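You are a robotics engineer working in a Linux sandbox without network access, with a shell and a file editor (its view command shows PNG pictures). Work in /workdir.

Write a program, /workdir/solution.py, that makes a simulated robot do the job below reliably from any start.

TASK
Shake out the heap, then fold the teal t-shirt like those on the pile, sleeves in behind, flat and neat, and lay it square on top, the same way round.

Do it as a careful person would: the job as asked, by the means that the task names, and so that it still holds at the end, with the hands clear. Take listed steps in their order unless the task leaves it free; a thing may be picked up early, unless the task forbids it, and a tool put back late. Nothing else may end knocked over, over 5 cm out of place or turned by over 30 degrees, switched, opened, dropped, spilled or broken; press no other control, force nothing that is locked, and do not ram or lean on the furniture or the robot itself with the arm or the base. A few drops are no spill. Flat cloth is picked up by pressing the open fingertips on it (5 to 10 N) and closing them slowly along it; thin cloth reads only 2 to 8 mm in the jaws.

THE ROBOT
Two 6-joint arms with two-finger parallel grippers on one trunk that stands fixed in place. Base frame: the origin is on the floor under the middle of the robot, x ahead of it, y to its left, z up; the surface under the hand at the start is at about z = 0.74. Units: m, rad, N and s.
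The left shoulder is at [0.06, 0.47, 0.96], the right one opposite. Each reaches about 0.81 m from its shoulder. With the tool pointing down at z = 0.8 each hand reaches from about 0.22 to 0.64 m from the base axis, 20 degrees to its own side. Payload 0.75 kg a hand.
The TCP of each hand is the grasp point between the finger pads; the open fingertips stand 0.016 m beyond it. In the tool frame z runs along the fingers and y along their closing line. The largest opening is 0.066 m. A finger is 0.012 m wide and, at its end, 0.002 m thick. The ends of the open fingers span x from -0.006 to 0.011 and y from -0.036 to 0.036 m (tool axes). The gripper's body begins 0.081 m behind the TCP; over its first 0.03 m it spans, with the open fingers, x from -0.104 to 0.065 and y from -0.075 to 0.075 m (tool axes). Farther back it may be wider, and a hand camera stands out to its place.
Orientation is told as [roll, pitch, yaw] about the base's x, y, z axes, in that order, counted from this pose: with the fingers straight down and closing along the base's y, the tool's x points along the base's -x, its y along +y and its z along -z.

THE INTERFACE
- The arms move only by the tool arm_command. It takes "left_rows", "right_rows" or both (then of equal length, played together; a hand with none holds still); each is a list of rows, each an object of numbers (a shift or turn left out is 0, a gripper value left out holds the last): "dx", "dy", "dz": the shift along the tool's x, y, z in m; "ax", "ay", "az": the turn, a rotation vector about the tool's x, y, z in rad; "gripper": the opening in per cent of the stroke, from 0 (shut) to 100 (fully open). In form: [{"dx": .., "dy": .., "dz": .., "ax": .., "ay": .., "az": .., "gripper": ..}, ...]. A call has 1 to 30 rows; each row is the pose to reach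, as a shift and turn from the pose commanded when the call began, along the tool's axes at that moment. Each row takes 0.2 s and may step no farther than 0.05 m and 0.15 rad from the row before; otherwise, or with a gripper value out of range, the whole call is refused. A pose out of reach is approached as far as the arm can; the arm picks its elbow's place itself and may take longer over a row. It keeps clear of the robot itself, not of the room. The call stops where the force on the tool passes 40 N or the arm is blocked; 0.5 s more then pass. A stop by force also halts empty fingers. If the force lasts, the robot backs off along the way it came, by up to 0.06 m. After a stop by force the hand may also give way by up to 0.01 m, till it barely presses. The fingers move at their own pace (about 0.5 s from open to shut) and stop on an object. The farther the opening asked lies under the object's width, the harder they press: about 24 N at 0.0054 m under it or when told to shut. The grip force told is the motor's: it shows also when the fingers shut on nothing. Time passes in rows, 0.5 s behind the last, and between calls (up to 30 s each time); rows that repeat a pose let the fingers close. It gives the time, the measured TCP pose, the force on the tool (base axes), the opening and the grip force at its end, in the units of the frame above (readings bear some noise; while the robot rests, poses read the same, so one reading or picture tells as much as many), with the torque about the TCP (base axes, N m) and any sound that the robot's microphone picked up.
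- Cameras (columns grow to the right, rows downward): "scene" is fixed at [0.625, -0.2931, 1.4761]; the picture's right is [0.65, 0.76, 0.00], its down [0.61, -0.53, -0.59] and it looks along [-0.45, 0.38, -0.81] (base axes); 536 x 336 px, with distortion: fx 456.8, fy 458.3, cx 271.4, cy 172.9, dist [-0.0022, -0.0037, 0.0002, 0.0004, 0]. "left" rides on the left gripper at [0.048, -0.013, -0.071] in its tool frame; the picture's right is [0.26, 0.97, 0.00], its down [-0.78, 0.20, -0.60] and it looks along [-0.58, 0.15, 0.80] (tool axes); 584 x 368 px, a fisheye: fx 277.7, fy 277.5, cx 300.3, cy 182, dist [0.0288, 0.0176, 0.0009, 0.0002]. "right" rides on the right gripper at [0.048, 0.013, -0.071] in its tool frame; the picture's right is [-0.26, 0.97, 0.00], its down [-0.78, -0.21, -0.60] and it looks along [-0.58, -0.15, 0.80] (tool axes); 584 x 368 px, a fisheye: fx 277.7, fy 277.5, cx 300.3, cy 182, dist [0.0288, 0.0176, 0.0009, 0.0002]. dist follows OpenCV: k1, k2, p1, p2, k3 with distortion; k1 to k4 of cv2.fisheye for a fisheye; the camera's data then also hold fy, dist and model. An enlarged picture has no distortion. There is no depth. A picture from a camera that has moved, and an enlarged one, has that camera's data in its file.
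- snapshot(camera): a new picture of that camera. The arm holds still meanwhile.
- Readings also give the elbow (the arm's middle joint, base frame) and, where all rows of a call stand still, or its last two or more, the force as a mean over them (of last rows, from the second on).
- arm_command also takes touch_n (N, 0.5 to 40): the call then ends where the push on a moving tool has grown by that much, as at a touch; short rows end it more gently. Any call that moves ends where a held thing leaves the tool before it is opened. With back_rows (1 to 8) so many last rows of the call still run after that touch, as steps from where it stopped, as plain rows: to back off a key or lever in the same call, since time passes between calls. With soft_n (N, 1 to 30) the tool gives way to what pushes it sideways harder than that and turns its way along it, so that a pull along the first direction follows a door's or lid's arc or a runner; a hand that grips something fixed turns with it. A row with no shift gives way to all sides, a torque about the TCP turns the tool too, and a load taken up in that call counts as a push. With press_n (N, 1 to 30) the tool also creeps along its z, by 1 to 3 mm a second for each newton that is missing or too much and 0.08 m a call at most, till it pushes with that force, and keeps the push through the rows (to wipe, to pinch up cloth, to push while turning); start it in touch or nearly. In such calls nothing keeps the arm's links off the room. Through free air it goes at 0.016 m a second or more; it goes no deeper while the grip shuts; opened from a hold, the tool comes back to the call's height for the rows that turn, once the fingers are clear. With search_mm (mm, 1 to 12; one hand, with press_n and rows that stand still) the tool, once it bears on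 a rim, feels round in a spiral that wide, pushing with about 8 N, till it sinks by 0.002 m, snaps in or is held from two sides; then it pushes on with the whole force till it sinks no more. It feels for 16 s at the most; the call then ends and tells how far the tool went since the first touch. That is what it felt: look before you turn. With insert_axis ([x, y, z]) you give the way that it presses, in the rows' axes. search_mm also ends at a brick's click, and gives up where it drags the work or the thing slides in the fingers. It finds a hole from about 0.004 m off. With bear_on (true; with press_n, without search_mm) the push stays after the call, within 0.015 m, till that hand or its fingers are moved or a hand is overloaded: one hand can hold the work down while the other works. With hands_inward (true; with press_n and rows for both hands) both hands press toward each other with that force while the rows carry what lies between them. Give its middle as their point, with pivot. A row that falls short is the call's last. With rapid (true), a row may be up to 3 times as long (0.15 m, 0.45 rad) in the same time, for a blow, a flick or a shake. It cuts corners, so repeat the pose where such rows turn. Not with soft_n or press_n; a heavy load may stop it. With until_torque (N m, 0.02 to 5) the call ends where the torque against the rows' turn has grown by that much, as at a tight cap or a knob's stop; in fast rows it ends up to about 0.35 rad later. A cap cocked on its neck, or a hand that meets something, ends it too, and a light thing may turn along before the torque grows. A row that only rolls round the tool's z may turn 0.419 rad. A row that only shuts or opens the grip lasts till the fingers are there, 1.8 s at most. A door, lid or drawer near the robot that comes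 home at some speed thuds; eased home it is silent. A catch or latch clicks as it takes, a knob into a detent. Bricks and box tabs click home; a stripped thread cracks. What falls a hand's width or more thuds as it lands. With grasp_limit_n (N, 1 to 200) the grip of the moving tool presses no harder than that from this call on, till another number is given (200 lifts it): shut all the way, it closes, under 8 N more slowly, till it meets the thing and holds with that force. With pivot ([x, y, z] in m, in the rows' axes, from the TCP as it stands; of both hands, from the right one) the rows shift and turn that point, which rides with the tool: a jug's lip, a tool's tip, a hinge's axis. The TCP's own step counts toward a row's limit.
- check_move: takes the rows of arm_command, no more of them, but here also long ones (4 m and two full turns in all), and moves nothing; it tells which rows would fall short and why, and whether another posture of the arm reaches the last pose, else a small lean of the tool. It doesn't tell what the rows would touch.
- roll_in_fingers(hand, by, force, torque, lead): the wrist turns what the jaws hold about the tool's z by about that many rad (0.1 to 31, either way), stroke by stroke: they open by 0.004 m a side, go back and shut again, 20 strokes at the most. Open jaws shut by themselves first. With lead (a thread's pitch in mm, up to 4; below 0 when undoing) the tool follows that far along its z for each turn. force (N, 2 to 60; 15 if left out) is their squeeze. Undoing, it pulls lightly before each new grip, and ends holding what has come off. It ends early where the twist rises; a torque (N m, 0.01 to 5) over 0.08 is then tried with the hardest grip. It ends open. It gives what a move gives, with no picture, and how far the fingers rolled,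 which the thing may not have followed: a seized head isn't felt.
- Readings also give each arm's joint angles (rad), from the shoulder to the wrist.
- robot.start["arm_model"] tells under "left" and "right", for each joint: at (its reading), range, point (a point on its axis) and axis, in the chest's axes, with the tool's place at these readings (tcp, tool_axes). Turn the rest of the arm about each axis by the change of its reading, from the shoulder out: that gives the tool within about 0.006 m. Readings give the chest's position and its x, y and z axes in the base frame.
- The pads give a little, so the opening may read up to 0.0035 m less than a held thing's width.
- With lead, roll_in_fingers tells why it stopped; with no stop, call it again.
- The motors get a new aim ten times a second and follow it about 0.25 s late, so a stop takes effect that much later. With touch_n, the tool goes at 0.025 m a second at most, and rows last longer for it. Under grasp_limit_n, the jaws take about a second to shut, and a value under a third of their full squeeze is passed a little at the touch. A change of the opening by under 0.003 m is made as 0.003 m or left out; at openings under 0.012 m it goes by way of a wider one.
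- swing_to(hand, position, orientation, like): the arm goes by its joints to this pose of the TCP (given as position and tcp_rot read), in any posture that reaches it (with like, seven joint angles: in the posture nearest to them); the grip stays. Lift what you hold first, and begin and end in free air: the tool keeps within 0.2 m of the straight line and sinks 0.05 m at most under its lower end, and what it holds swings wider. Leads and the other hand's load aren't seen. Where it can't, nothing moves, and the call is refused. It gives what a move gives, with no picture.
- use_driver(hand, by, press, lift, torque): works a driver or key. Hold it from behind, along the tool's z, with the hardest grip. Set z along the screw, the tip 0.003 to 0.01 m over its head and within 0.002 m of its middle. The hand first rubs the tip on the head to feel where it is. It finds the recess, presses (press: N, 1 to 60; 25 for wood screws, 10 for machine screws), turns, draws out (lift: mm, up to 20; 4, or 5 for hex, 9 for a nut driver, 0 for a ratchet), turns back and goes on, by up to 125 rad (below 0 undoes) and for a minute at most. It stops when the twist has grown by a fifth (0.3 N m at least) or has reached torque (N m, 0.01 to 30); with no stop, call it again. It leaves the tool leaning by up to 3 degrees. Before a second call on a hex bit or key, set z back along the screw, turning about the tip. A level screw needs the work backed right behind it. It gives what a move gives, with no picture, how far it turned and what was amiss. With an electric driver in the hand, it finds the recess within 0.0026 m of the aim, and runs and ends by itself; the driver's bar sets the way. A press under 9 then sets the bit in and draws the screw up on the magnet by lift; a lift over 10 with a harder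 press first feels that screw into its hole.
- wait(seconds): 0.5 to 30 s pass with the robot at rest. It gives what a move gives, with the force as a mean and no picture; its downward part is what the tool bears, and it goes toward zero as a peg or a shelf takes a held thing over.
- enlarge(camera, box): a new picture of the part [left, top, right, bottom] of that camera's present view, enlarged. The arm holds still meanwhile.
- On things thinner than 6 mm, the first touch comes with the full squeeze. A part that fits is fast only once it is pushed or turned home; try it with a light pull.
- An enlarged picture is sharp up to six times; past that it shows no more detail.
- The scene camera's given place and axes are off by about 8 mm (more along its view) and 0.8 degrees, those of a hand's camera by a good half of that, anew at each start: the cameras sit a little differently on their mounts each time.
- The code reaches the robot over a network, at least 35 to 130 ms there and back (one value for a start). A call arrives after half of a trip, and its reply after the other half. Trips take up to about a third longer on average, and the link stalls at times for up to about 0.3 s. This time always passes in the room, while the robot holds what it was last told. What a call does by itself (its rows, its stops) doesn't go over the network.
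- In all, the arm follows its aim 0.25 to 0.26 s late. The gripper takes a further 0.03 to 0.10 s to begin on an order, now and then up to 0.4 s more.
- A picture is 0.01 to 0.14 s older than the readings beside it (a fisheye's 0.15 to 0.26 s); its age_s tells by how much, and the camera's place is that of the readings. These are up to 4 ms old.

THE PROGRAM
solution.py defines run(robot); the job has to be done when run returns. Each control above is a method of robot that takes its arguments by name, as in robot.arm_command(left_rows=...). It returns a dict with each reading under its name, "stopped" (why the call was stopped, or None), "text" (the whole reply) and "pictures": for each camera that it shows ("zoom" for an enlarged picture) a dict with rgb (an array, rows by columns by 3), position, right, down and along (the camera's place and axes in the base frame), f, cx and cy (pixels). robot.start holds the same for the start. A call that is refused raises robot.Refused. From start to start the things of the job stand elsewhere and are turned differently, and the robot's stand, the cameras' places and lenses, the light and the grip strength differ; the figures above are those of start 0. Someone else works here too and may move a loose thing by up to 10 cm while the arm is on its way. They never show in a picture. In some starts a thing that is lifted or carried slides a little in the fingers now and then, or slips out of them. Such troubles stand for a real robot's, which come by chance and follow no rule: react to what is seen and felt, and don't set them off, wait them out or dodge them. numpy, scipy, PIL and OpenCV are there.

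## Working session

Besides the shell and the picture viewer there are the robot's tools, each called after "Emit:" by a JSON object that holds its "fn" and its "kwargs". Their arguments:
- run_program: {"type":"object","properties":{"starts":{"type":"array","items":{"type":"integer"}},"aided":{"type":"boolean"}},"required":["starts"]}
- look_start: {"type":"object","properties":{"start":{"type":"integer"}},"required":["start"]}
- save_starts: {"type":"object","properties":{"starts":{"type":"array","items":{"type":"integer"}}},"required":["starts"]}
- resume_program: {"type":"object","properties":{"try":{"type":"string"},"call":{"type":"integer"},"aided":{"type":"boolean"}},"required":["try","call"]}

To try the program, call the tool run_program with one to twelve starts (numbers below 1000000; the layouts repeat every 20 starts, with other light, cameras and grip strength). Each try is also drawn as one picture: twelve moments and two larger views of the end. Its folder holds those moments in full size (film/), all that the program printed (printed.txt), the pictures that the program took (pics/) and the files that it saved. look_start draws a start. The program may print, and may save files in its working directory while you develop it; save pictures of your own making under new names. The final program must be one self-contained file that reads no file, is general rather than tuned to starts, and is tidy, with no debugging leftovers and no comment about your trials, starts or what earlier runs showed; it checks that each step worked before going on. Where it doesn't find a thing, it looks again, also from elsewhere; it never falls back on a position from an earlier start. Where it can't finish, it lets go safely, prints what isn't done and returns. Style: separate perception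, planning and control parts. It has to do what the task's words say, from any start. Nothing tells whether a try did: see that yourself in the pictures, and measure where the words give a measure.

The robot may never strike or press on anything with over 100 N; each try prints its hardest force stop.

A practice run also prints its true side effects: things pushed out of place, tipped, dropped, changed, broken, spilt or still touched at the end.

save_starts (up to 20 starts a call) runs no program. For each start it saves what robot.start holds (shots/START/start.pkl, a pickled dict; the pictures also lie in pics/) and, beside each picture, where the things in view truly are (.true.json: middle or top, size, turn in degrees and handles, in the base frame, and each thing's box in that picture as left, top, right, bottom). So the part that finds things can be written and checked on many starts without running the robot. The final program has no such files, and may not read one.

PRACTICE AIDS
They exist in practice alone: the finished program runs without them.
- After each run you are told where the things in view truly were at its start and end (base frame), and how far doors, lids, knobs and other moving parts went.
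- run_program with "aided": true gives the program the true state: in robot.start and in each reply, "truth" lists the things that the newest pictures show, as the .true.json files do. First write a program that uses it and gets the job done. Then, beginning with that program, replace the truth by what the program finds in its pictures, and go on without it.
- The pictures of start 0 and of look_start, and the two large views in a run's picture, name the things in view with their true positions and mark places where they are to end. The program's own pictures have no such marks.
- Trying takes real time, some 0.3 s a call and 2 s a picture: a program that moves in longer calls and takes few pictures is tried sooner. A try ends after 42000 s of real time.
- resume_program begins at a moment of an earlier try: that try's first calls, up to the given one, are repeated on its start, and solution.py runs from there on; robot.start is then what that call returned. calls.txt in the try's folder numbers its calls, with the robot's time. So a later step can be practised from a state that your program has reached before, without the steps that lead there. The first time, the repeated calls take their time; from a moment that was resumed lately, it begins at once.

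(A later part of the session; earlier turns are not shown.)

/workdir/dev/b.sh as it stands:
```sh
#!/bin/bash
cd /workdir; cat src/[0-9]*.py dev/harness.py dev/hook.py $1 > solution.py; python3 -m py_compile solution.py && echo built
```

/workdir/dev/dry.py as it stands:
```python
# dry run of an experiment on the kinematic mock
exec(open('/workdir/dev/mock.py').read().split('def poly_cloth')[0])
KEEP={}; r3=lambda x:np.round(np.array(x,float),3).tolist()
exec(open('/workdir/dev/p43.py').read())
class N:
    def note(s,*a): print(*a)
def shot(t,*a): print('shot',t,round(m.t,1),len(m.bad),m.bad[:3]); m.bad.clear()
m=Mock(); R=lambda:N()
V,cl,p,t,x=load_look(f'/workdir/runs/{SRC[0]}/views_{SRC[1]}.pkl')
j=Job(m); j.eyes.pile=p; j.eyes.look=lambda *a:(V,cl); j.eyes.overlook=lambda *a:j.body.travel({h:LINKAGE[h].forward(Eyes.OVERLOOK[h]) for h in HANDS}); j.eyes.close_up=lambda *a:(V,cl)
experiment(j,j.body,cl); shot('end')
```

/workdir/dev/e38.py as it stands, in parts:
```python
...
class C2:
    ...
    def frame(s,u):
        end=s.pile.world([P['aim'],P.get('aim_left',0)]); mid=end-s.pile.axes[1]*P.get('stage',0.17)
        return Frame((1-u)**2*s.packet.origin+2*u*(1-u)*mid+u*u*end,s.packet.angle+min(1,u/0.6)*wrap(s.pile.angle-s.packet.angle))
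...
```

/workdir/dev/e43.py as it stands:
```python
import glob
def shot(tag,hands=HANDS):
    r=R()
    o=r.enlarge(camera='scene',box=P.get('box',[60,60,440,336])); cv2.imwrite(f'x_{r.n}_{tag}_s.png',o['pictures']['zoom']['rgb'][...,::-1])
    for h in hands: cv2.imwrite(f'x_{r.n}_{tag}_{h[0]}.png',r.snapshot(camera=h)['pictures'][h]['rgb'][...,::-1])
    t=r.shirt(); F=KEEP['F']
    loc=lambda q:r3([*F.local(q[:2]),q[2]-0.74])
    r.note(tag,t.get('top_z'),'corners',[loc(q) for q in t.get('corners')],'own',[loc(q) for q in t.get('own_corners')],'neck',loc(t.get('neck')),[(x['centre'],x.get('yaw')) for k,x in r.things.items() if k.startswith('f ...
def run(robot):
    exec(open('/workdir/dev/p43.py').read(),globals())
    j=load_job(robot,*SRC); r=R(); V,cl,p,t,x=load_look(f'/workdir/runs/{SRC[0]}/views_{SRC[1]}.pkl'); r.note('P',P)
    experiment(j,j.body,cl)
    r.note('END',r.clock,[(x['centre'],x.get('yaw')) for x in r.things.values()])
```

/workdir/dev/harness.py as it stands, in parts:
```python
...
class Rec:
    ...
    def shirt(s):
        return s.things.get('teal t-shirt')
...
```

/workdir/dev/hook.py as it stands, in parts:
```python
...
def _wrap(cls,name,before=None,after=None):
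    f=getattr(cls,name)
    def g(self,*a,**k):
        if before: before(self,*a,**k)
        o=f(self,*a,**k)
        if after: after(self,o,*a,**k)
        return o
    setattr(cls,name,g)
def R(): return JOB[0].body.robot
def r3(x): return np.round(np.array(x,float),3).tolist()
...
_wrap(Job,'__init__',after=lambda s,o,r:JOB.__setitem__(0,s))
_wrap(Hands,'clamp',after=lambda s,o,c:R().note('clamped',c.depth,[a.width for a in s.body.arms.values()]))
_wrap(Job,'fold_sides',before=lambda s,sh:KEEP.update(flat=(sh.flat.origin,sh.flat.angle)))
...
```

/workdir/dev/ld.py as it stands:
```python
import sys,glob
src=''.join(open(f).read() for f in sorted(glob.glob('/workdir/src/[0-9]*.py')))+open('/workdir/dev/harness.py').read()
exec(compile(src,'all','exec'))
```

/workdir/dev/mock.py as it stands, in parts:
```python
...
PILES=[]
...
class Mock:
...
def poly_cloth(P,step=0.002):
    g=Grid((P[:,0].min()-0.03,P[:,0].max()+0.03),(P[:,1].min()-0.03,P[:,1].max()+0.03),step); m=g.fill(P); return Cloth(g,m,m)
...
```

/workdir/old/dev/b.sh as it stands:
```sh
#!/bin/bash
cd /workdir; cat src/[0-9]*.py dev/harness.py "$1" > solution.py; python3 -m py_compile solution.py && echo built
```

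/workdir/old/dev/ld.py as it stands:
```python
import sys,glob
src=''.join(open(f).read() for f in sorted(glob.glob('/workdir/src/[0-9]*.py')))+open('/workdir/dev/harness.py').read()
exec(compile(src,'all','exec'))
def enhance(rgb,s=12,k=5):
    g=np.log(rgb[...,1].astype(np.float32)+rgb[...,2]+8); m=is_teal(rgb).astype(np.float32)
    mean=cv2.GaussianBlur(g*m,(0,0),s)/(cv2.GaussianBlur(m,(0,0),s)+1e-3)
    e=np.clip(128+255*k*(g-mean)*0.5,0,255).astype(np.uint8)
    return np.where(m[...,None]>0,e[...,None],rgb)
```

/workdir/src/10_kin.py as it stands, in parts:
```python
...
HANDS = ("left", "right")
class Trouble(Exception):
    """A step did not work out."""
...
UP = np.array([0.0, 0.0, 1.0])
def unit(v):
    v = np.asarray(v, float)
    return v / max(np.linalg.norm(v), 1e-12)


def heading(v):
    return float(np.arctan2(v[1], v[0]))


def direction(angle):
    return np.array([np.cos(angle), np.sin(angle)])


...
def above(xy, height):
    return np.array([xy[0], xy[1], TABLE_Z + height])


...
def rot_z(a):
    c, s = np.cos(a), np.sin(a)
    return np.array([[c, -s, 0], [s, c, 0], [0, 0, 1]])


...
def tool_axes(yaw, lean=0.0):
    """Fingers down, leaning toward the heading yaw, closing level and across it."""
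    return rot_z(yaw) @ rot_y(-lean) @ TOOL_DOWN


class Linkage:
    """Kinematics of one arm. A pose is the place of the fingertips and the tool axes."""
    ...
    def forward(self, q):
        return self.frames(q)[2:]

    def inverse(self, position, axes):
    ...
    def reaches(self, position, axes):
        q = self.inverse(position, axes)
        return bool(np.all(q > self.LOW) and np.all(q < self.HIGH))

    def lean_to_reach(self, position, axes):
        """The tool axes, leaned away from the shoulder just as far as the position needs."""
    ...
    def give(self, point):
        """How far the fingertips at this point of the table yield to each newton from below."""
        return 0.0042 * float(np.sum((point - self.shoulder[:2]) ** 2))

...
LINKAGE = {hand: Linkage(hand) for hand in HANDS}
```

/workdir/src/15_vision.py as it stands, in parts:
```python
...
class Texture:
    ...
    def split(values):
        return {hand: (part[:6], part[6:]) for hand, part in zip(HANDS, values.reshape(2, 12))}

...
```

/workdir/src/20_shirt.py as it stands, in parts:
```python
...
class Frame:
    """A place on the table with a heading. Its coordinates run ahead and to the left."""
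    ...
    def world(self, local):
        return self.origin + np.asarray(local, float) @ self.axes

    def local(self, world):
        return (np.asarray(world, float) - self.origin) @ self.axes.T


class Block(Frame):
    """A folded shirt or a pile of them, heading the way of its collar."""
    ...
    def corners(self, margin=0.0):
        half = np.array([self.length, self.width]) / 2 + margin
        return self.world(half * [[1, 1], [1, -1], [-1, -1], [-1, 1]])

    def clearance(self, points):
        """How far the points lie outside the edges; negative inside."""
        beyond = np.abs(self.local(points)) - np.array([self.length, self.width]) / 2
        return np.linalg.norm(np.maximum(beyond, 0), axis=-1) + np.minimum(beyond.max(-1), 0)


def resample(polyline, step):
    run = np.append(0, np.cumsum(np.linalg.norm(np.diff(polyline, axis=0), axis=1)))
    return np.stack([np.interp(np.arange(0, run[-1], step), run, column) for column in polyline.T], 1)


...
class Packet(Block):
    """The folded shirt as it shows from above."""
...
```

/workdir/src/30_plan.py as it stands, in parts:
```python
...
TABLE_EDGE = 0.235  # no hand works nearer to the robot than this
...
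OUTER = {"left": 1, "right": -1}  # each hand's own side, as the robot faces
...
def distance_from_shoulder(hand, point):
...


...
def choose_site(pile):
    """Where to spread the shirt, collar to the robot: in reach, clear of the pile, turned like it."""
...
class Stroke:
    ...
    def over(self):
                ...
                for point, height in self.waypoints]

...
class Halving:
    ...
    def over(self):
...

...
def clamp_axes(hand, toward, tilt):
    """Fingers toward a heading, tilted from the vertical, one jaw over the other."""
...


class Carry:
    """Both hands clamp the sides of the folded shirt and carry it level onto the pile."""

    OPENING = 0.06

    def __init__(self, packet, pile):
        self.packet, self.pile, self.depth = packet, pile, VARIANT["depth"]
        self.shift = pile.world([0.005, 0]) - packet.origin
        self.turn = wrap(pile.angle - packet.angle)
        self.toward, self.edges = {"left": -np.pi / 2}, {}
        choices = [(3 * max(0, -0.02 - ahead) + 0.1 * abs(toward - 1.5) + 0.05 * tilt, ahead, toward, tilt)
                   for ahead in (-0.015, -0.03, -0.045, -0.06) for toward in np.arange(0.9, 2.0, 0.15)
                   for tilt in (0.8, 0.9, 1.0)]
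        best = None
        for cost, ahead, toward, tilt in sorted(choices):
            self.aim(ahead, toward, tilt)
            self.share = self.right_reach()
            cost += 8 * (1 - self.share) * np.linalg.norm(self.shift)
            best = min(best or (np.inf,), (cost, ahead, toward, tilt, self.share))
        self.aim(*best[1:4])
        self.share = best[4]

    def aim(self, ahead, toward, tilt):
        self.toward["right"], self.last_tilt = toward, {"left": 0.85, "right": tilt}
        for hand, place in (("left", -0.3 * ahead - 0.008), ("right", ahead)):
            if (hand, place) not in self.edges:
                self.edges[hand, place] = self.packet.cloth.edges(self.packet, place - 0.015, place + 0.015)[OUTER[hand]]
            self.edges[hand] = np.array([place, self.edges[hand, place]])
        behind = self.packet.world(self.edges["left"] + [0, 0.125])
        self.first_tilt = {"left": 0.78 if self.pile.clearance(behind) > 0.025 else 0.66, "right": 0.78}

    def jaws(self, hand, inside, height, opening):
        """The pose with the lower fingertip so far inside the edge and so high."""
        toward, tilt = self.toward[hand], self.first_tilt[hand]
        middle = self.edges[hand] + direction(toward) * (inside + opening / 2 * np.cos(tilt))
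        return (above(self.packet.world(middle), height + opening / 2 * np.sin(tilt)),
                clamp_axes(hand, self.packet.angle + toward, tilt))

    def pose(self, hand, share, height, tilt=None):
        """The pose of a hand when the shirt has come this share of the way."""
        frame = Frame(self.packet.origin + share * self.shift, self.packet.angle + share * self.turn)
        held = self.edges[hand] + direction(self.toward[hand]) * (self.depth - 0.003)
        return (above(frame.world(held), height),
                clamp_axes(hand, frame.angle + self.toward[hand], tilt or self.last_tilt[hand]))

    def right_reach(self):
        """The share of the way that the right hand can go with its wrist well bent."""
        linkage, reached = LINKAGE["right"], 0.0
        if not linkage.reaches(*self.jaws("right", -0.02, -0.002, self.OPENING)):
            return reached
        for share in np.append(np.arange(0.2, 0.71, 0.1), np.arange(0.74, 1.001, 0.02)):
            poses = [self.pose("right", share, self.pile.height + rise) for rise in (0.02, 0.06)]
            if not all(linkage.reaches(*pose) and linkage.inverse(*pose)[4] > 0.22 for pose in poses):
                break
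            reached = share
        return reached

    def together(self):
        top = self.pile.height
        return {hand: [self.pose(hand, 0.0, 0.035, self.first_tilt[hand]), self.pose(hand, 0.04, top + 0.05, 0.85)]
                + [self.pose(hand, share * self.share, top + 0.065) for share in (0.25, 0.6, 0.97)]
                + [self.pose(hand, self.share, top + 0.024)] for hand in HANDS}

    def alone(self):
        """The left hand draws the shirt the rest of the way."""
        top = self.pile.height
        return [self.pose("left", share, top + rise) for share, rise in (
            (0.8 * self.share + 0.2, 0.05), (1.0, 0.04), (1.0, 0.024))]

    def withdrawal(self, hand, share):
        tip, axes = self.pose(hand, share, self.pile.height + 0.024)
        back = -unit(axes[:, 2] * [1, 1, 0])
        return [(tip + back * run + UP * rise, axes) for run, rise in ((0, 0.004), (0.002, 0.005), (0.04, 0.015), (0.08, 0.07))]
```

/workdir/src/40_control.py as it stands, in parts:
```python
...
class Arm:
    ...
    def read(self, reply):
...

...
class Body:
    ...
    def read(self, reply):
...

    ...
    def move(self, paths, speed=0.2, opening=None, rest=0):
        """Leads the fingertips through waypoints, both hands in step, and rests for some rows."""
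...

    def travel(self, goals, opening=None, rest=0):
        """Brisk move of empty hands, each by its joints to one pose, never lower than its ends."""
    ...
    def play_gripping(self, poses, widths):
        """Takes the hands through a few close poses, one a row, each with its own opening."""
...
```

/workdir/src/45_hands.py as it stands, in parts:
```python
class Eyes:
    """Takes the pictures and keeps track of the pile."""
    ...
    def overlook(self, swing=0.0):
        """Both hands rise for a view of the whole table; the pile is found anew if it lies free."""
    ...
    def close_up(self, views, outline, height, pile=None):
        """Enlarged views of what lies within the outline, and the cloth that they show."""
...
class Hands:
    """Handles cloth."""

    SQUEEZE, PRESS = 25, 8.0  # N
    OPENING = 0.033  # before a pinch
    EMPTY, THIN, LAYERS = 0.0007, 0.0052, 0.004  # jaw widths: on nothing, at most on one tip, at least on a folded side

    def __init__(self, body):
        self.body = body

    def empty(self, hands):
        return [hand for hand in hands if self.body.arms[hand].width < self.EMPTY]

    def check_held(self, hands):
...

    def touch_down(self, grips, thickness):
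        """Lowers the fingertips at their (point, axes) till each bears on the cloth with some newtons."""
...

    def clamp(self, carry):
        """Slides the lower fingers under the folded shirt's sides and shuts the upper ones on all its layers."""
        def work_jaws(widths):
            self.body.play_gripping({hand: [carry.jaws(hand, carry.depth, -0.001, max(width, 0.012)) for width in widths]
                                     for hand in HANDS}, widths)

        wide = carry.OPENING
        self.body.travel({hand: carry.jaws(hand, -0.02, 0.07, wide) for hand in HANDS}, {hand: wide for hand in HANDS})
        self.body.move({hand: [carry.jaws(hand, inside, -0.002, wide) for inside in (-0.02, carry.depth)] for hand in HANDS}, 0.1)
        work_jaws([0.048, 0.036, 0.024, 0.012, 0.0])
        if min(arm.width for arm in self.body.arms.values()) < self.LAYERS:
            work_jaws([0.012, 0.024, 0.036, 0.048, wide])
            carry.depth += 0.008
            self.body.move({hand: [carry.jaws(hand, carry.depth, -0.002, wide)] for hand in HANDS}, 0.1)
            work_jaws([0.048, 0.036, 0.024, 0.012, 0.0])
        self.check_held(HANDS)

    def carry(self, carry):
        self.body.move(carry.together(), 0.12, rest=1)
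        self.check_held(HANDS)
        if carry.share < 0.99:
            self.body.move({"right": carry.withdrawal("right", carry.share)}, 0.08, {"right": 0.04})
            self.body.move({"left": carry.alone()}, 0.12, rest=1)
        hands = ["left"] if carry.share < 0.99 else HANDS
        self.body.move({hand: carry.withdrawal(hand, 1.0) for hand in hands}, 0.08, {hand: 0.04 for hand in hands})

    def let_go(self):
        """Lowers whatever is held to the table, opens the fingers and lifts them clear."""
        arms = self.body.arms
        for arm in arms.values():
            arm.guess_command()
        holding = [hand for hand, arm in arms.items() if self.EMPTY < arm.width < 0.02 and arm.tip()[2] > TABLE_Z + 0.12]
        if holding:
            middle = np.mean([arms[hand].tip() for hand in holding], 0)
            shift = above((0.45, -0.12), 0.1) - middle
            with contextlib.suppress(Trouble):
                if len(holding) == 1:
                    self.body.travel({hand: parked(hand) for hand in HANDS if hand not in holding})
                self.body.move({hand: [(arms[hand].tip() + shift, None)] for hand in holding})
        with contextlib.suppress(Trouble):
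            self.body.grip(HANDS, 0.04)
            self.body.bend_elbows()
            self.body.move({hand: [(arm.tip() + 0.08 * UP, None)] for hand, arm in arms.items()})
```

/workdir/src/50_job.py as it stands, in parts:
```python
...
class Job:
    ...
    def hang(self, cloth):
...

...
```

View /workdir/m.png

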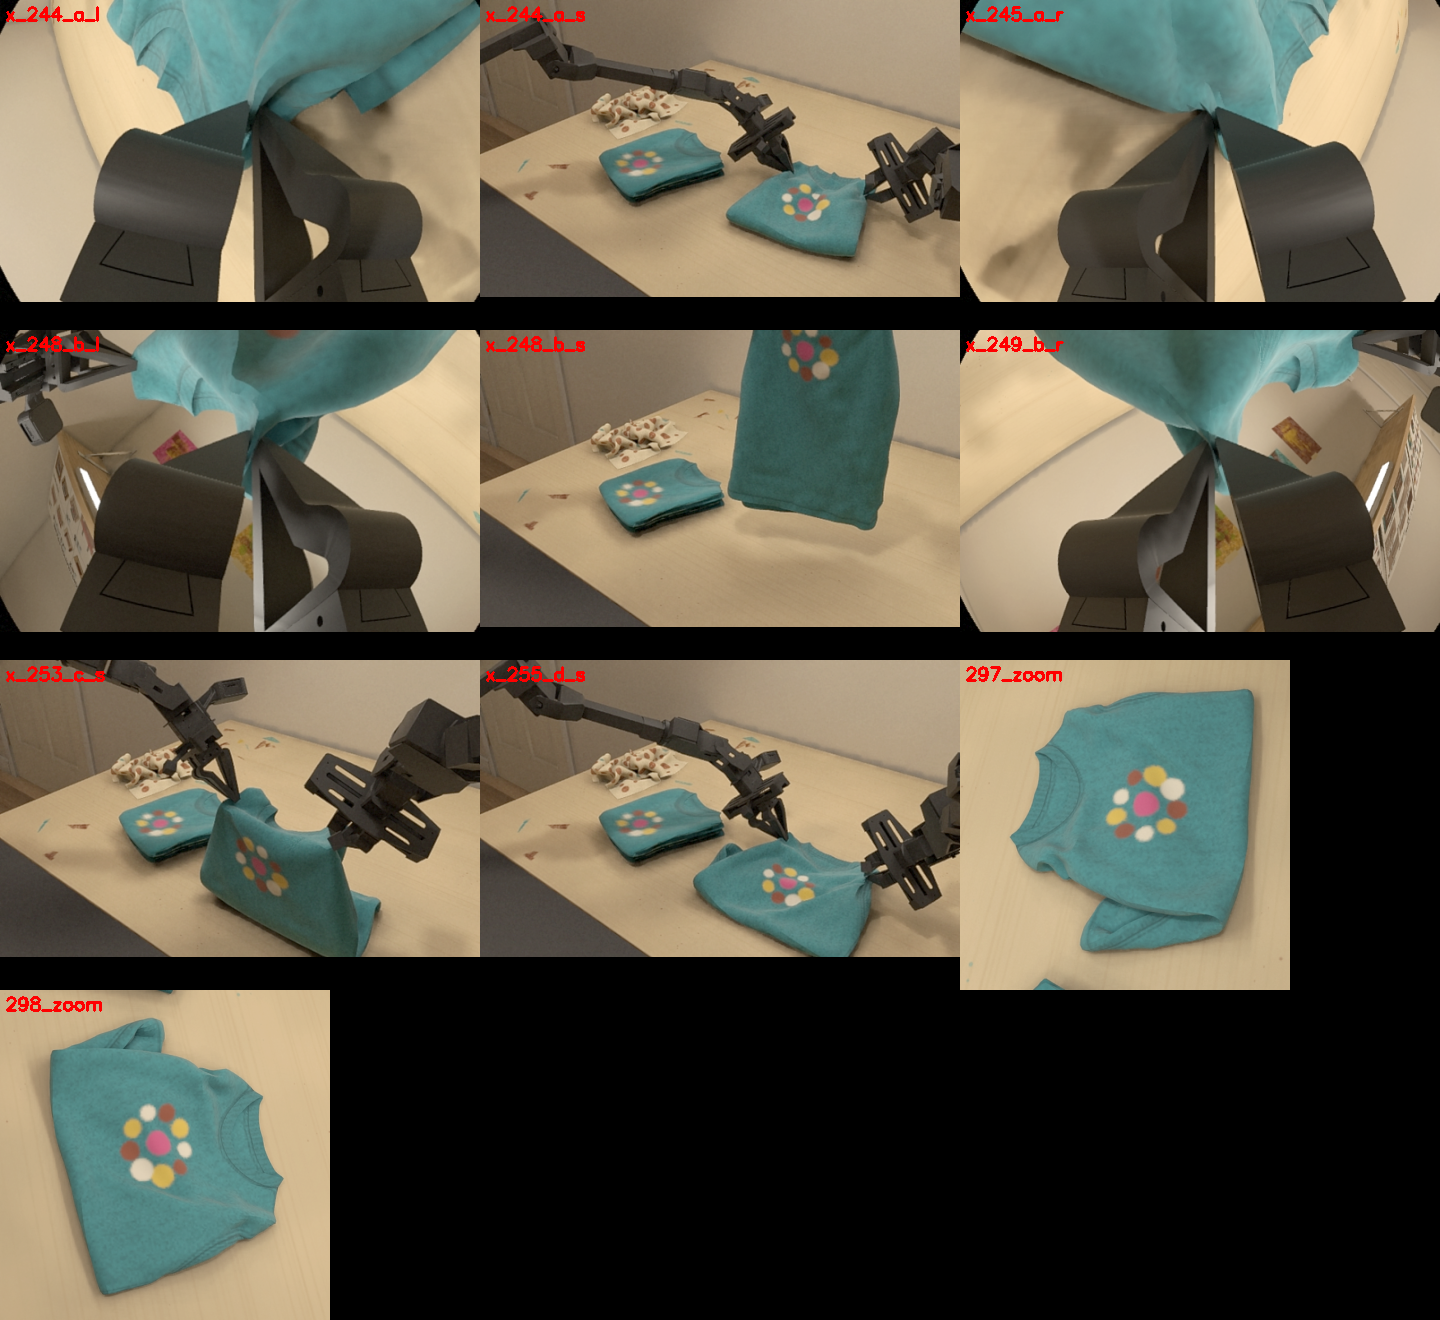

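```bash
cd /workdir && cat > dev/e.py <<'E'
exec(open('/workdir/dev/mock.py').read().split('class Mock')[0])
def gap(a,b):
    P=lambda k:resample(np.vstack([k.corners(),k.corners()[:1]]),0.005)
    return min(a.clearance(P(b)).min(),b.clearance(P(a)).min())
for i,p in enumerate(PILES):
    site=choose_site(p); pk=Block(site.world([-0.32,0]),site.angle+np.pi,0.22,0.2); real=lambda o:Block(o,p.angle,0.229,0.189)
    d0=distance_from_shoulder('right',p.world([0.055,-0.075])); out=[]
    for reach in (0.755,0.775):
      for cone in (0.01,0.44,1.57):
        best=None
        for L in np.arange(0,0.2,0.005):
            for a in np.arange(0,cone,0.04):
                q=real(p.world(L*np.array([-np.sin(a),-np.cos(a)])))
                if distance_from_shoulder('right',q.world([0.055,-0.075]))<reach and q.corners()[:,0].min()>0.245:
                    c=(round(L,3),round(np.degrees(a)),round(gap(q,pk),3))
                    if c[2]>0.015 and (best is None or (c[0]<=best[0] and c[2]>best[2])): best=c
            if best: break
        out.append(best and [float(x) for x in best])
    print(i,np.round([*p.origin,np.degrees(p.angle)],2),'site',np.round([*pk.origin,np.degrees(pk.angle)],2),'gap %.3f d %.3f'%(gap(real(p.origin),pk),d0),out)
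E
python3 dev/e.py
```

```text
0 [ 0.41  0.29 15.  ] site [ 0.56 -0.04 10.31] gap 0.158 d 0.819 [[0.1, 0.0, 0.058], [0.07, 23.0, 0.094], [0.065, 39.0, 0.108], [0.065, 0.0, 0.093], [0.05, 21.0, 0.112], [0.045, 50.0, 0.13]]
1 [0.45 0.25 8.  ] site [ 0.56 -0.04 13.75] gap 0.108 d 0.798 [[0.065, 0.0, 0.043], [0.05, 23.0, 0.064], [0.045, 57.0, 0.088], [0.035, 0.0, 0.073], [0.025, 23.0, 0.086], [0.025, 62.0, 0.099]]
2 [  0.48   0.26 -17.  ] site [ 0.56 -0.03  5.73] gap 0.073 d 0.785 [[0.035, 0.0, 0.04], [0.035, 23.0, 0.048], [0.035, 46.0, 0.06], [0.015, 0.0, 0.059], [0.015, 21.0, 0.062], [0.015, 64.0, 0.072]]
3 [ 0.47  0.24 25.  ] site [ 0.56 -0.04 14.9 ] gap 0.084 d 0.828 [None, None, [0.075, 71.0, 0.058], None, [0.07, 23.0, 0.017], [0.055, 73.0, 0.066]]
4 [ 0.43  0.28 19.  ] site [ 0.56 -0.04 12.61] gap 0.135 d 0.823 [None, [0.08, 23.0, 0.061], [0.07, 57.0, 0.097], [0.085, 0.0, 0.05], [0.06, 23.0, 0.08], [0.05, 66.0, 0.115]]
5 [ 0.47  0.28 -4.  ] site [ 0.56 -0.03  5.73] gap 0.105 d 0.812 [[0.07, 0.0, 0.036], [0.06, 23.0, 0.055], [0.06, 48.0, 0.073], [0.045, 0.0, 0.061], [0.04, 21.0, 0.071], [0.04, 50.0, 0.085]]
6 [ 0.47  0.29 -3.  ] site [ 0.56 -0.03  5.73] gap 0.113 d 0.819 [[0.08, 0.0, 0.034], [0.065, 23.0, 0.058], [0.065, 39.0, 0.069], [0.055, 0.0, 0.059], [0.045, 23.0, 0.075], [0.045, 41.0, 0.084]]
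7 [  0.42   0.25 -11.  ] site [ 0.56 -0.04 10.31] gap 0.085 d 0.752 [[0.0, 0.0, 0.085], [0.0, 0.0, 0.085], [0.0, 0.0, 0.085], [0.0, 0.0, 0.085], [0.0, 0.0, 0.085], [0.0, 0.0, 0.085]]
8 [  0.43   0.27 -14.  ] site [ 0.56 -0.03  5.73] gap 0.088 d 0.773 [[0.02, 0.0, 0.07], [0.02, 23.0, 0.074], [0.02, 41.0, 0.079], [0.0, 0.0, 0.088], [0.0, 0.0, 0.088], [0.0, 0.0, 0.088]]
9 [0.39 0.26 5.  ] site [ 0.56 -0.05 12.61] gap 0.127 d 0.767 [[0.015, 0.0, 0.112], [0.015, 21.0, 0.114], [0.015, 71.0, 0.124], [0.0, 0.0, 0.127], [0.0, 0.0, 0.127], [0.0, 0.0, 0.127]]
10 [ 0.45  0.28 31.  ] site [ 0.56 -0.03 12.61] gap 0.102 d 0.859 [None, None, [0.105, 64.0, 0.053], None, None, [0.085, 73.0, 0.074]]
11 [ 0.41  0.29 13.  ] site [ 0.56 -0.04 10.31] gap 0.153 d 0.817 [[0.095, 0.0, 0.058], [0.07, 23.0, 0.088], [0.065, 44.0, 0.106], [0.065, 0.0, 0.088], [0.05, 23.0, 0.107], [0.045, 62.0, 0.132]]
12 [ 0.44  0.29 -4.  ] site [ 0.56 -0.03  5.73] gap 0.118 d 0.804 [[0.06, 0.0, 0.059], [0.05, 23.0, 0.076], [0.05, 37.0, 0.083], [0.035, 0.0, 0.083], [0.03, 23.0, 0.093], [0.03, 39.0, 0.098]]
13 [  0.43   0.28 -15.  ] site [ 0.56 -0.03  5.73] gap 0.090 d 0.773 [[0.02, 0.0, 0.071], [0.02, 23.0, 0.076], [0.02, 39.0, 0.08], [0.0, 0.0, 0.09], [0.0, 0.0, 0.09], [0.0, 0.0, 0.09]]
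14 [0.41 0.25 8.  ] site [ 0.56 -0.05 14.9 ] gap 0.120 d 0.774 [[0.025, 0.0, 0.095], [0.02, 23.0, 0.103], [0.02, 60.0, 0.112], [0.0, 0.0, 0.12], [0.0, 0.0, 0.12], [0.0, 0.0, 0.12]]
15 [  0.47   0.25 -16.  ] site [ 0.56 -0.04 10.31] gap 0.072 d 0.774 [[0.025, 0.0, 0.049], [0.02, 23.0, 0.059], [0.02, 34.0, 0.062], [0.0, 0.0, 0.072], [0.0, 0.0, 0.072], [0.0, 0.0, 0.072]]
16 [  0.42   0.28 -22.  ] site [ 0.56 -0.03  4.58] gap 0.080 d 0.761 [[0.01, 0.0, 0.071], [0.01, 23.0, 0.074], [0.01, 55.0, 0.079], [0.0, 0.0, 0.08], [0.0, 0.0, 0.08], [0.0, 0.0, 0.08]]
17 [ 0.47  0.3  -9.  ] site [ 0.56 -0.02  2.29] gap 0.108 d 0.823 [[0.08, 0.0, 0.029], [0.07, 23.0, 0.05], [0.07, 37.0, 0.061], [0.055, 0.0, 0.054], [0.05, 23.0, 0.066], [0.05, 41.0, 0.077]]
18 [ 0.45  0.28 25.  ] site [ 0.56 -0.04 10.31] gap 0.117 d 0.851 [None, None, [0.1, 62.0, 0.07], None, [0.1, 23.0, 0.025], [0.08, 73.0, 0.094]]
19 [0.47 0.3  0.  ] site [ 0.56 -0.03  3.44] gap 0.132 d 0.839 [[0.105, 0.0, 0.027], [0.09, 23.0, 0.052], [0.085, 39.0, 0.069], [0.08, 0.0, 0.052], [0.07, 23.0, 0.069], [0.065, 41.0, 0.086]]
```

```bash
cd /workdir && python3 - <<'E'
s=open('src/30_plan.py').read()
i=s.index('class Carry:')
s=s[:i]+'''class Carry:
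    """Both hands clamp the shoulders with the hem under them, let the fold hang and lay it on the pile."""

    OPENING, DEPTH = 0.055, 0.028
    TILT = {"left": 0.68, "right": 0.78}

    def __init__(self, packet, pile, back=0.05):
        self.packet, self.pile, self.top = packet, pile, pile.height + 0.01
        ahead, self.hang = packet.length / 2 - back, packet.length - back
        edges = packet.cloth.edges(packet, ahead - 0.03, ahead)
        self.held = {hand: np.array([ahead, edges[OUTER[hand]] - OUTER[hand] * self.DEPTH]) for hand in HANDS}
        self.toward = {"left": -1.3, "right": float(np.clip(1.2 - pile.angle, 0.85, 1.3))}

    def jaws(self, hand, short, height, opening):
        """The pose with the lower fingertip so far short of where it is to hold, and so high."""
        toward, tilt = self.toward[hand], self.TILT[hand]
        middle = self.held[hand] + direction(toward) * (opening / 2 * np.cos(tilt) - short)
        return (above(self.packet.world(middle), height + opening / 2 * np.sin(tilt)),
                clamp_axes(hand, self.packet.angle + toward, tilt))

    def closing(self, hand, height, widths):
        """Poses in which the lower finger goes on under the cloth while the upper one comes straight down."""
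        return [self.jaws(hand, min(0.018, max(width - 0.006, 0) * np.cos(self.TILT[hand])), height, max(width, 0.008))
                for width in widths]

    def pose(self, hand, frame, back, height, roll):
        """The pose for the shirt lying in the frame, drawn back and up, the jaws rolled to let the fold hang."""
        tip = above(frame.world(self.held[hand] + [-back, 0.003 * OUTER[hand]]), height)
        return tip, clamp_axes(hand, frame.angle + self.toward[hand], 0.8) @ rot_z(OUTER[hand] * roll)

    def lift(self):
        return {hand: [self.pose(hand, self.packet, *key) for key in (
            (0.004, 0.03, 0.15), (0.04, 0.1, 0.5), (0.09, self.top + self.hang + 0.02, 0.7))] for hand in HANDS}

    def above_pile(self, keys):
        target = Frame(self.pile.world([0.004, 0]), self.pile.angle)
        return {hand: [self.pose(hand, target, back, self.top + rise, roll) for back, rise, roll in keys] for hand in HANDS}

    def across(self):
        return self.above_pile([(self.hang - 0.025, self.hang + 0.02, 0.7)])

    def descent(self):
        return self.above_pile([(self.hang - 0.025, self.hang - 0.02, 0.7), (0.085, 0.105, 0.6), (0.035, 0.058, 0.4),
                                (0.004, 0.03, 0.2), (0.0, 0.016, 0.0)])

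    def in_reach(self):
        """Whether the right hand can go all the way with its wrist still bent."""
        linkage = LINKAGE["right"]
        poses = [(tip, linkage.lean_to_reach(tip, axes)) for tip, axes in self.descent()["right"][::2]]
        return all(linkage.reaches(*pose) and linkage.inverse(*pose)[4] > 0.25 for pose in poses)


def withdrawal(tip, axes):
    """Waypoints that draw the opening jaws out from the side of a folded shirt."""
    back = -unit(axes[:, 2] * [1, 1, 0])
    return [(tip + back * run + UP * rise, axes) for run, rise in ((0, 0.002), (0.002, 0.003), (0.04, 0.012), (0.08, 0.07))]


class Push:
    """The left fingertips slide the pile by the lowest shirt, at a long side, as near to the goal as they can."""

    SLANT = 0.7  # the most that the way may run along the side, for each step across it
    OPENING = 0.045

    def __init__(self, pile, goal):
        ahead, left = pile.local(goal)
        side, slant = np.sign(left), np.clip(ahead / abs(left), -self.SLANT, self.SLANT)
        way, half = np.array([slant, side]), pile.width / 2 + 0.012
        self.shift = abs(left) * way @ pile.axes
        self.start, self.end = pile.world(-(half + 0.015) * way), pile.world(-half * way) + self.shift
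        yaw = pile.angle + side * np.pi / 2
        self.axes = min((tool_axes(yaw, 0.5), tool_axes(yaw + np.pi, -0.5)),
                        key=lambda axes: abs(LINKAGE["left"].inverse(above(self.start, 0.0), axes)[5]))

    def poses(self, *keys):
        return [(above(self.start + share * (self.end - self.start), height), self.axes) for share, height in keys]


def place_in_reach(packet, pile):
    """The nearest place for the pile at which both hands can lay the shirt on it, short of touching the shirt."""
    way, place = unit([-Push.SLANT, -1]) @ pile.axes, pile.origin
    for run in np.arange(0.0, 0.15, 0.005):
        moved = Block(pile.origin + run * way, pile.angle, pile.length, pile.width, pile.height)
        if moved.clearance(packet.cloth.outline).min() < 0.012:
            break
        place = moved.origin
        if Carry(packet, moved).in_reach():
            break
    return place
'''
open('src/30_plan.py','w').write(s)
s=open('src/45_hands.py').read()
i=s.index('    def clamp(self, carry):'); k=s.index('    def let_go(self):')
s=s[:i]+'''    def clamp(self, carry):
        """Slides the lower fingers under the folded shirt's sides and shuts the jaws; tells if all layers are in."""
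        wide, arms = carry.OPENING, self.body.arms
        self.body.travel({hand: carry.jaws(hand, 0.045, 0.07, wide) for hand in HANDS}, {hand: wide for hand in HANDS})
        beside = {hand: carry.jaws(hand, 0.045, 0.0, wide) for hand in HANDS}
        self.touch_down({hand: (tip[:2], axes) for hand, (tip, axes) in beside.items()}, 0.018)
        levels = {hand: arms[hand].goal[0][2] - tip[2] + LINKAGE[hand].give(tip[:2]) * max(0, arms[hand].force[2] - 3.5)
                  for hand, (tip, _) in beside.items()}
        self.body.move({hand: [carry.jaws(hand, short, levels[hand], wide) for short in (0.043, 0.018)] for hand in HANDS}, 0.1)
        widths = [0.045, 0.036, 0.028, 0.02, 0.012, 0.0]
        self.body.play_gripping({hand: carry.closing(hand, levels[hand], widths) for hand in HANDS}, widths)
        return min(arm.width for arm in arms.values()) > self.LAYERS

    def unclamp(self):
        self.body.move({hand: withdrawal(*arm.goal) for hand, arm in self.body.arms.items()}, 0.08,
                       {hand: 0.035 for hand in HANDS})

    def carry(self, carry):
        self.body.move(carry.lift(), 0.15)
        self.body.move(carry.across(), 0.15, rest=3)
        self.check_held(HANDS)
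        self.body.move(carry.descent(), 0.1, rest=1)
        self.unclamp()

    def push(self, push):
        self.body.travel({"left": push.poses((0.0, 0.12))[0]}, {"left": push.OPENING})
        self.body.move({"left": push.poses((0.0, 0.04), (0.0, 0.009))}, 0.12)
        self.body.move({"left": push.poses((1.0, 0.009))}, 0.05, rest=1)
        tip, axes = self.body.arms["left"].goal
        self.body.move({"left": [(tip - run * axes[:, 2], axes) for run in (0.05, 0.14)]})

'''+s[k:]
s=s.replace("EMPTY, THIN, LAYERS = 0.0007, 0.0052, 0.004 ","EMPTY, THIN, LAYERS = 0.0007, 0.0052, 0.0043 ")
open('src/45_hands.py','w').write(s)
s=open('dev/hook.py').read()
import re
s=re.sub(r"_wrap\(Hands,'clamp',before=.*\n","_wrap(Hands,'clamp',before=lambda s,c:R().note('CLAMP',r3([c.toward['right'],c.hang]),[r3(c.held[h]) for h in HANDS],c.in_reach()))\n_wrap(Hands,'push',before=lambda s,p:R().note('PUSH',r3(p.start),r3(p.end),r3(p.shift)))\n",s)
s=s.replace("R().note('clamped',c.depth,","R().note('clamped',o,")
open('dev/hook.py','w').write(s)
E
cat > dev/e.py <<'E'
exec(open('/workdir/dev/mock.py').read().split('class S: pass')[0])
for i,p in enumerate(PILES):
    p.height=0.032; p.length,p.width=0.21,0.172
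    site=choose_site(p); B=Block(site.world([-0.265,0]),site.angle+np.pi,0.22,0.19); pk=Packet(poly_cloth(B.corners()),np.array([1,0.]))
    t=time.time(); g=place_in_reach(pk,p); t=time.time()-t; q=Block(g,p.angle,p.length,p.width,p.height); c=Carry(pk,q)
    m=Mock(); j=Job(m); over=lambda:j.body.travel({h:LINKAGE[h].forward(Eyes.OVERLOOK[h]) for h in HANDS})
    d=np.linalg.norm(g-p.origin)
    if d>0: m.tag='push'; j.hands.push(Push(p,g)); over()
    m.tag='clamp'; j.hands.clamp(c); m.tag='carry'; j.hands.carry(c); over()
    if d>0: m.tag='back'; b=Push(q,p.origin); j.hands.push(b); over()
    print(i,np.round([*p.origin,np.degrees(p.angle)],2),'push %.3f'%d,c.in_reach(),'d %.3f'%distance_from_shoulder('right',c.descent()['right'][-1][0]),'gap %.3f'%q.clearance(pk.cloth.outline).min(),'xmin %.3f'%q.corners()[:,0].min(),d>0 and b.start.round(3),round(t,1),len(m.bad),m.bad[:2])
E
python3 dev/e.py | cut -c1-330
```

```text
0 [ 0.41  0.29 15.  ] push 0.070 True d 0.760 gap 0.106 xmin 0.260 [0.336 0.096] 0.0 0 []
1 [0.45 0.25 8.  ] push 0.045 True d 0.762 gap 0.090 xmin 0.314 [0.367 0.089] 0.0 0 []
2 [  0.48   0.26 -17.  ] push 0.030 True d 0.763 gap 0.073 xmin 0.326 [0.343 0.161] 0.0 0 []
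3 [ 0.47  0.24 25.  ] push 0.085 False d 0.764 gap 0.016 xmin 0.324 [0.432 0.022] 0.0 0 []
4 [ 0.43  0.28 19.  ] push 0.075 True d 0.762 gap 0.080 xmin 0.280 [0.37  0.071] 0.0 0 []
5 [ 0.47  0.28 -4.  ] push 0.060 True d 0.760 gap 0.077 xmin 0.323 [0.346 0.123] 0.0 0 []
6 [ 0.47  0.29 -3.  ] push 0.065 True d 0.763 gap 0.082 xmin 0.316 [0.34  0.128] 0.0 0 []
7 [  0.42   0.25 -11.  ] push 0.000 True d 0.759 gap 0.097 xmin 0.299 False 0.0 0 []
8 [  0.43   0.27 -14.  ] push 0.020 True d 0.760 gap 0.093 xmin 0.295 [0.314 0.168] 0.0 0 []
9 [0.39 0.26 5.  ] push 0.015 True d 0.760 gap 0.130 xmin 0.268 [0.312 0.128] 0.0 0 []
10 [ 0.45  0.28 31.  ] push 0.110 False d 0.775 gap 0.012 xmin 0.308 [0.432 0.034] 0.0 7 [('carry', 'left', 'jump', array([0.366, 0.205, 0.915]), array([-0.06,  0.04,  0.  ,  1.12, -0.03, -1.13])), ('carry', 'left', 'jump', array([0.38 , 0.212, 0.905]), array([-0.06,  0.05, -0.01,  0.82,  0.04, -0.84]))]
11 [ 0.41  0.29 13.  ] push 0.065 True d 0.763 gap 0.111 xmin 0.266 [0.336 0.102] 0.0 0 []
12 [ 0.44  0.29 -4.  ] push 0.050 True d 0.762 gap 0.097 xmin 0.300 [0.324 0.141] 0.0 0 []
13 [  0.43   0.28 -15.  ] push 0.020 True d 0.760 gap 0.094 xmin 0.286 [0.304 0.178] 0.0 0 []
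14 [0.41 0.25 8.  ] push 0.020 True d 0.763 gap 0.120 xmin 0.282 [0.335 0.111] 0.0 0 []
15 [  0.47   0.25 -16.  ] push 0.020 True d 0.762 gap 0.079 xmin 0.329 [0.346 0.154] 0.0 0 []
16 [  0.42   0.28 -22.  ] push 0.005 True d 0.763 gap 0.094 xmin 0.289 [0.302 0.199] 0.0 0 []
17 [ 0.47  0.3  -9.  ] push 0.070 True d 0.762 gap 0.074 xmin 0.307 [0.329 0.148] 0.0 0 []
18 [ 0.45  0.28 25.  ] push 0.110 True d 0.761 gap 0.028 xmin 0.300 [0.407 0.038] 0.0 0 []
19 [0.47 0.3  0.  ] push 0.090 True d 0.759 gap 0.070 xmin 0.314 [0.34  0.116] 0.0 0 []
```

```bash
cd /workdir && python3 - <<'E'
s=open('src/30_plan.py').read()
i=s.index('class Push:')
s=s[:i]+'''class Push:
    """The left fingertips slide the pile by its lowest shirt, as straight toward the goal as one side allows."""

    SLANT = 0.7  # the most that the way may run along the side, for each step across it
    OPENING = 0.04

    def __init__(self, pile, goal):
        wanted = pile.local(goal)
        axis = int(np.argmax(np.abs(wanted)))
        way = np.clip(wanted / abs(wanted[axis]), -self.SLANT, self.SLANT)
        way[axis] = np.sign(wanted[axis])
        half = (pile.length, pile.width)[axis] / 2 + 0.012
        self.shift = abs(wanted[axis]) * way @ pile.axes
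        contact = np.clip(-half * way, [-0.07, -0.055], [0.07, 0.055])
        contact[axis] = -half * way[axis]
        self.start, self.end = pile.world(contact - 0.015 * way), pile.world(contact) + self.shift
        yaw = heading(way[axis] * pile.axes[axis])
        choices = [tool_axes(yaw + turn, lean * np.cos(turn)) for lean in (0.5, 0.3, 0.1) for turn in (0, np.pi)]
        self.axes = next((axes for axes in choices if self.can_stand(axes)), None)

    def can_stand(self, axes):
        linkage, tips = LINKAGE["left"], [above(point, 0.009) for point in (self.start, self.end)]
        return all(linkage.reaches(tip, axes) and abs(linkage.inverse(tip, axes)[5]) < 2.0
                   and (tip - axes[:, 2] * Linkage.HAND)[0] > TABLE_EDGE - 0.02 for tip in tips)

    def poses(self, *keys):
        return [(above(self.start + share * (self.end - self.start), height), self.axes) for share, height in keys]


def place_in_reach(packet, pile):
    """The nearest place for the pile where both hands can lay the shirt on it, and from where it can be pushed back."""
    for run in np.arange(0.0, 0.16, 0.005):
        for angle in (0.6, 0.97, 0.3):
            place = pile.world(-run * np.array([np.sin(angle), np.cos(angle)]))
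            moved = Block(place, pile.angle, pile.length, pile.width, pile.height)
            if Carry(packet, moved).in_reach() and (run == 0 or (
                    moved.clearance(packet.cloth.outline).min() > 0.02
                    and Push(pile, place).axes is not None and Push(moved, pile.origin).axes is not None)):
                return place
    raise Trouble("the pile is out of reach")
'''
s=s.replace('''self.toward = {"left": -1.3, "right"''','''self.toward = {"left": min(-1.3, -1.15 - pile.angle), "right"''')
open('src/30_plan.py','w').write(s)
E
sed -i 's/d>0 and b.start.round(3)/d>0 and (b.start.round(3),b.axes[2,2].round(2),p.local(g).round(3))/; s/\[-0.265,0\]/[-0.285,0]/' dev/e.py; python3 dev/e.py | cut -c1-330
```

```text
0 [ 0.41  0.29 15.  ] push 0.070 True d 0.760 gap 0.107 xmin 0.260 (array([0.338, 0.096]), np.float64(-0.88), array([-0.04 , -0.058])) 0.1 0 []
1 [0.45 0.25 8.  ] push 0.045 True d 0.763 gap 0.090 xmin 0.314 (array([0.369, 0.089]), np.float64(-0.88), array([-0.025, -0.037])) 0.1 0 []
2 [  0.48   0.26 -17.  ] push 0.030 True d 0.763 gap 0.072 xmin 0.326 (array([0.345, 0.16 ]), np.float64(-0.88), array([-0.017, -0.025])) 0.0 0 []
3 [ 0.47  0.24 25.  ] push 0.080 True d 0.759 gap 0.039 xmin 0.298 (array([0.338, 0.057]), np.float64(-0.88), array([-0.066, -0.045])) 0.1 0 []
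4 [ 0.43  0.28 19.  ] push 0.070 True d 0.763 gap 0.104 xmin 0.259 (array([0.283, 0.115]), np.float64(-0.96), array([-0.058, -0.04 ])) 0.1 0 []
5 [ 0.47  0.28 -4.  ] push 0.060 True d 0.760 gap 0.076 xmin 0.323 (array([0.349, 0.123]), np.float64(-0.88), array([-0.034, -0.05 ])) 0.1 0 []
6 [ 0.47  0.29 -3.  ] push 0.065 True d 0.763 gap 0.082 xmin 0.316 (array([0.342, 0.128]), np.float64(-0.88), array([-0.037, -0.054])) 0.1 0 []
7 [  0.42   0.25 -11.  ] push 0.000 True d 0.759 gap 0.097 xmin 0.299 False 0.0 0 []
8 [  0.43   0.27 -14.  ] push 0.020 True d 0.760 gap 0.093 xmin 0.295 (array([0.316, 0.168]), np.float64(-0.88), array([-0.011, -0.017])) 0.0 0 []
9 [0.39 0.26 5.  ] push 0.015 True d 0.760 gap 0.130 xmin 0.269 (array([0.313, 0.128]), np.float64(-0.88), array([-0.008, -0.012])) 0.0 0 []
10 [ 0.45  0.28 31.  ] push 0.110 True d 0.760 gap 0.040 xmin 0.270 (array([0.324, 0.057]), np.float64(-0.88), array([-0.091, -0.062])) 0.1 0 []
11 [ 0.41  0.29 13.  ] push 0.065 True d 0.763 gap 0.112 xmin 0.267 (array([0.339, 0.102]), np.float64(-0.88), array([-0.037, -0.054])) 0.1 0 []
12 [ 0.44  0.29 -4.  ] push 0.050 True d 0.762 gap 0.096 xmin 0.300 (array([0.326, 0.141]), np.float64(-0.88), array([-0.028, -0.041])) 0.1 0 []
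13 [  0.43   0.28 -15.  ] push 0.020 True d 0.760 gap 0.094 xmin 0.286 (array([0.306, 0.177]), np.float64(-0.88), array([-0.011, -0.017])) 0.0 0 []
14 [0.41 0.25 8.  ] push 0.020 True d 0.763 gap 0.120 xmin 0.282 (array([0.337, 0.111]), np.float64(-0.88), array([-0.011, -0.017])) 0.0 0 []
15 [  0.47   0.25 -16.  ] push 0.020 True d 0.762 gap 0.078 xmin 0.329 (array([0.348, 0.153]), np.float64(-0.88), array([-0.011, -0.017])) 0.0 0 []
16 [  0.42   0.28 -22.  ] push 0.005 True d 0.763 gap 0.094 xmin 0.289 (array([0.304, 0.198]), np.float64(-0.88), array([-0.003, -0.004])) 0.0 0 []
17 [ 0.47  0.3  -9.  ] push 0.070 True d 0.762 gap 0.074 xmin 0.308 (array([0.331, 0.147]), np.float64(-0.88), array([-0.04 , -0.058])) 0.1 0 []
18 [ 0.45  0.28 25.  ] push 0.100 True d 0.761 gap 0.066 xmin 0.268 (array([0.307, 0.081]), np.float64(-0.96), array([-0.082, -0.057])) 0.1 0 []
19 [0.47 0.3  0.  ] push 0.090 True d 0.759 gap 0.070 xmin 0.315 (array([0.343, 0.116]), np.float64(-0.88), array([-0.051, -0.074])) 0.1 0 []
```

```bash
cd /workdir && cat > dev/p43.py <<'E'
SRC=('036_start22',240)
P=dict(box=[60,100,400,336])
def experiment(j,b,cl):
    pk=Packet(cl,np.array([1,0.])); KEEP['F']=pk; home=j.eyes.pile
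    g=home.world([-0.034,-0.05]); j.hands.push(Push(home,g)); j.eyes.overlook(); pile=j.eyes.pile; shot('a',[])
    R().note('PILE',r3([*home.origin,np.degrees(home.angle)]),r3(g),r3([*pile.origin,np.degrees(pile.angle)]))
    c=Carry(pk,pile,0.088); j.hands.clamp(c); shot('b',[])
    b.move(c.lift(),0.15); b.move(c.across(),0.15,rest=3); KEEP['F']=Frame(pile.world([0.004,0]),pile.angle); shot('c')
    b.move(c.descent(),0.1,rest=1); shot('d',[]); j.hands.unclamp()
    views=j.eyes.overlook(); j.eyes.pile=pile; Packet(j.eyes.close_up(views,pile.corners(0.04),pile.height+0.022)[1],pile.axes[0]); shot('e',[])
    j.hands.push(Push(pile,home.origin)); KEEP['F']=Frame(home.world([0.004,0]),home.angle)
    views=j.eyes.overlook(); j.eyes.pile=home; Packet(j.eyes.close_up(views,home.corners(0.04),pile.height+0.022)[1],pile.axes[0]); shot('z',[])
E
dev/b.sh dev/e43.py; python3 dev/dry.py | cut -c1-400
```

```text
built
shot a 9.4 0 []
PILE [0.485, 0.264, -17.023] [0.438, 0.226] [0.485, 0.264, -17.023]
shot b 17.8 0 []
shot c 24.0 0 []
shot d 27.4 8 [('', 'right', 'reach', array([0.477, 0.189, 0.831]), array([ 1.01,  1.18,  0.77, -3.06,  0.01, -1.96]), np.float64(0.0)), ('', 'right', 'jump', array([0.477, 0.189, 0.831]), array([-0.01,  0.  ,  0.09, -3.04, -0.18, -3.23])), ('', 'right', 'reach', array([0.49 , 0.188, 0.829]), array([ 0.99,  1.22,  0.72,  3.04,  0.03, -1.69]), np.float64(0.0))]
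shot e 32.4 12 [('', 'right', 'reach', array([0.496, 0.184, 0.804]), array([ 0.98,  1.29,  0.71,  3.14,  0.19, -1.58]), np.float64(0.0)), ('', 'right', 'jump', array([0.496, 0.184, 0.804]), array([ 0.  ,  0.02,  0.07,  1.35,  0.19, -1.35])), ('', 'right', 'reach', array([0.49 , 0.174, 0.825]), array([ 0.98,  1.19,  0.88,  3.14,  0.27, -1.58]), np.float64(0.0))]all:1135: RuntimeWarning: invalid value encountered in divide
Traceback (most recent call last):
  File "/workdir/dev/dry.py", line 11, in <module>
    experiment(j,j.body,cl); shot('end')
    ~~~~~~~~~~^^^^^^^^^^^^^
  File "<string>", line 11, in experiment
  File "all", line 1589, in push
  File "all", line 1322, in travel
  File "all", line 125, in lean_to_reach
  File "all", line 122, in stretched
  File "all", line 100, in inverse
TypeError: 'NoneType' object is not subscriptable
```

Emit:
{"fn": "resume_program", "kwargs": {"try": "036_start22", "call": 240, "aided": true}}

```text
start 22: the program crashed; ended at 374 s after 19 calls; force stops 0; side effects: paint tee is still touched; picture: runs/046_start22/film.png
truly, at the start (base frame, m): teal t-shirt middle [0.455, -0.054, 0.771], its own corners (two of the hem, then the upper outer ends) [[0.464, -0.014, 0.741], [0.483, -0.064, 0.742], [0.467, -0.174, 0.741], [0.399, -0.017, 0.741]], the middle of its top edge [0.455, -0.078, 0.783], 20% lying open; folded teal t-shirt middle [0.479, 0.263, 0.771], turned -107.0 degrees; folded teal t-shirt middle [0.489, 0.264, 0.75], turned -109.0 degrees
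truly, at the end (base frame, m): teal t-shirt middle [0.466, 0.282, 0.799], its own corners (two of the hem, then the upper outer ends) [[0.524, 0.304, 0.792], [0.501, 0.243, 0.791], [0.423, 0.209, 0.788], [0.523, 0.301, 0.798]], the middle of its top edge [0.543, 0.249, 0.783], 27% lying open; folded teal t-shirt middle [0.455, 0.222, 0.771], turned -118.0 degrees; folded teal t-shirt middle [0.479, 0.257, 0.75], turned -110.0 degrees; spotted cloth middle [0.632, 0.521, 0.755], its own corners [[0.768, 0.591, 0.741], [0.553, 0.601, 0.741], [0.505, 0.443, 0.741], [0.748, 0.453, 0.742]], 38% lying open
Traceback (most recent call last):
  File "solution.py", line 1866, in run
    experiment(j,j.body,cl)
    ~~~~~~~~~~^^^^^^^^^^^^^
  File "<string>", line 9, in experiment
  File "solution.py", line 1315, in move
    self.play({hand: path + [path[-1]] * rest for hand, path in poses.items()}, opening, rapid)
    ~~~~~~~~~^^^^^^^^^^^^^^^^^^^^^^^^^^^^^^^^^^^^^^^^^^^^^^^^^^^^^^^^^^^^^^^^^^^^^^^^^^^^^^^^^^
  File "solution.py", line 1309, in play
    raise Trouble("an arm was stopped on its way")
<run_path>.Trouble: an arm was stopped on its way
```

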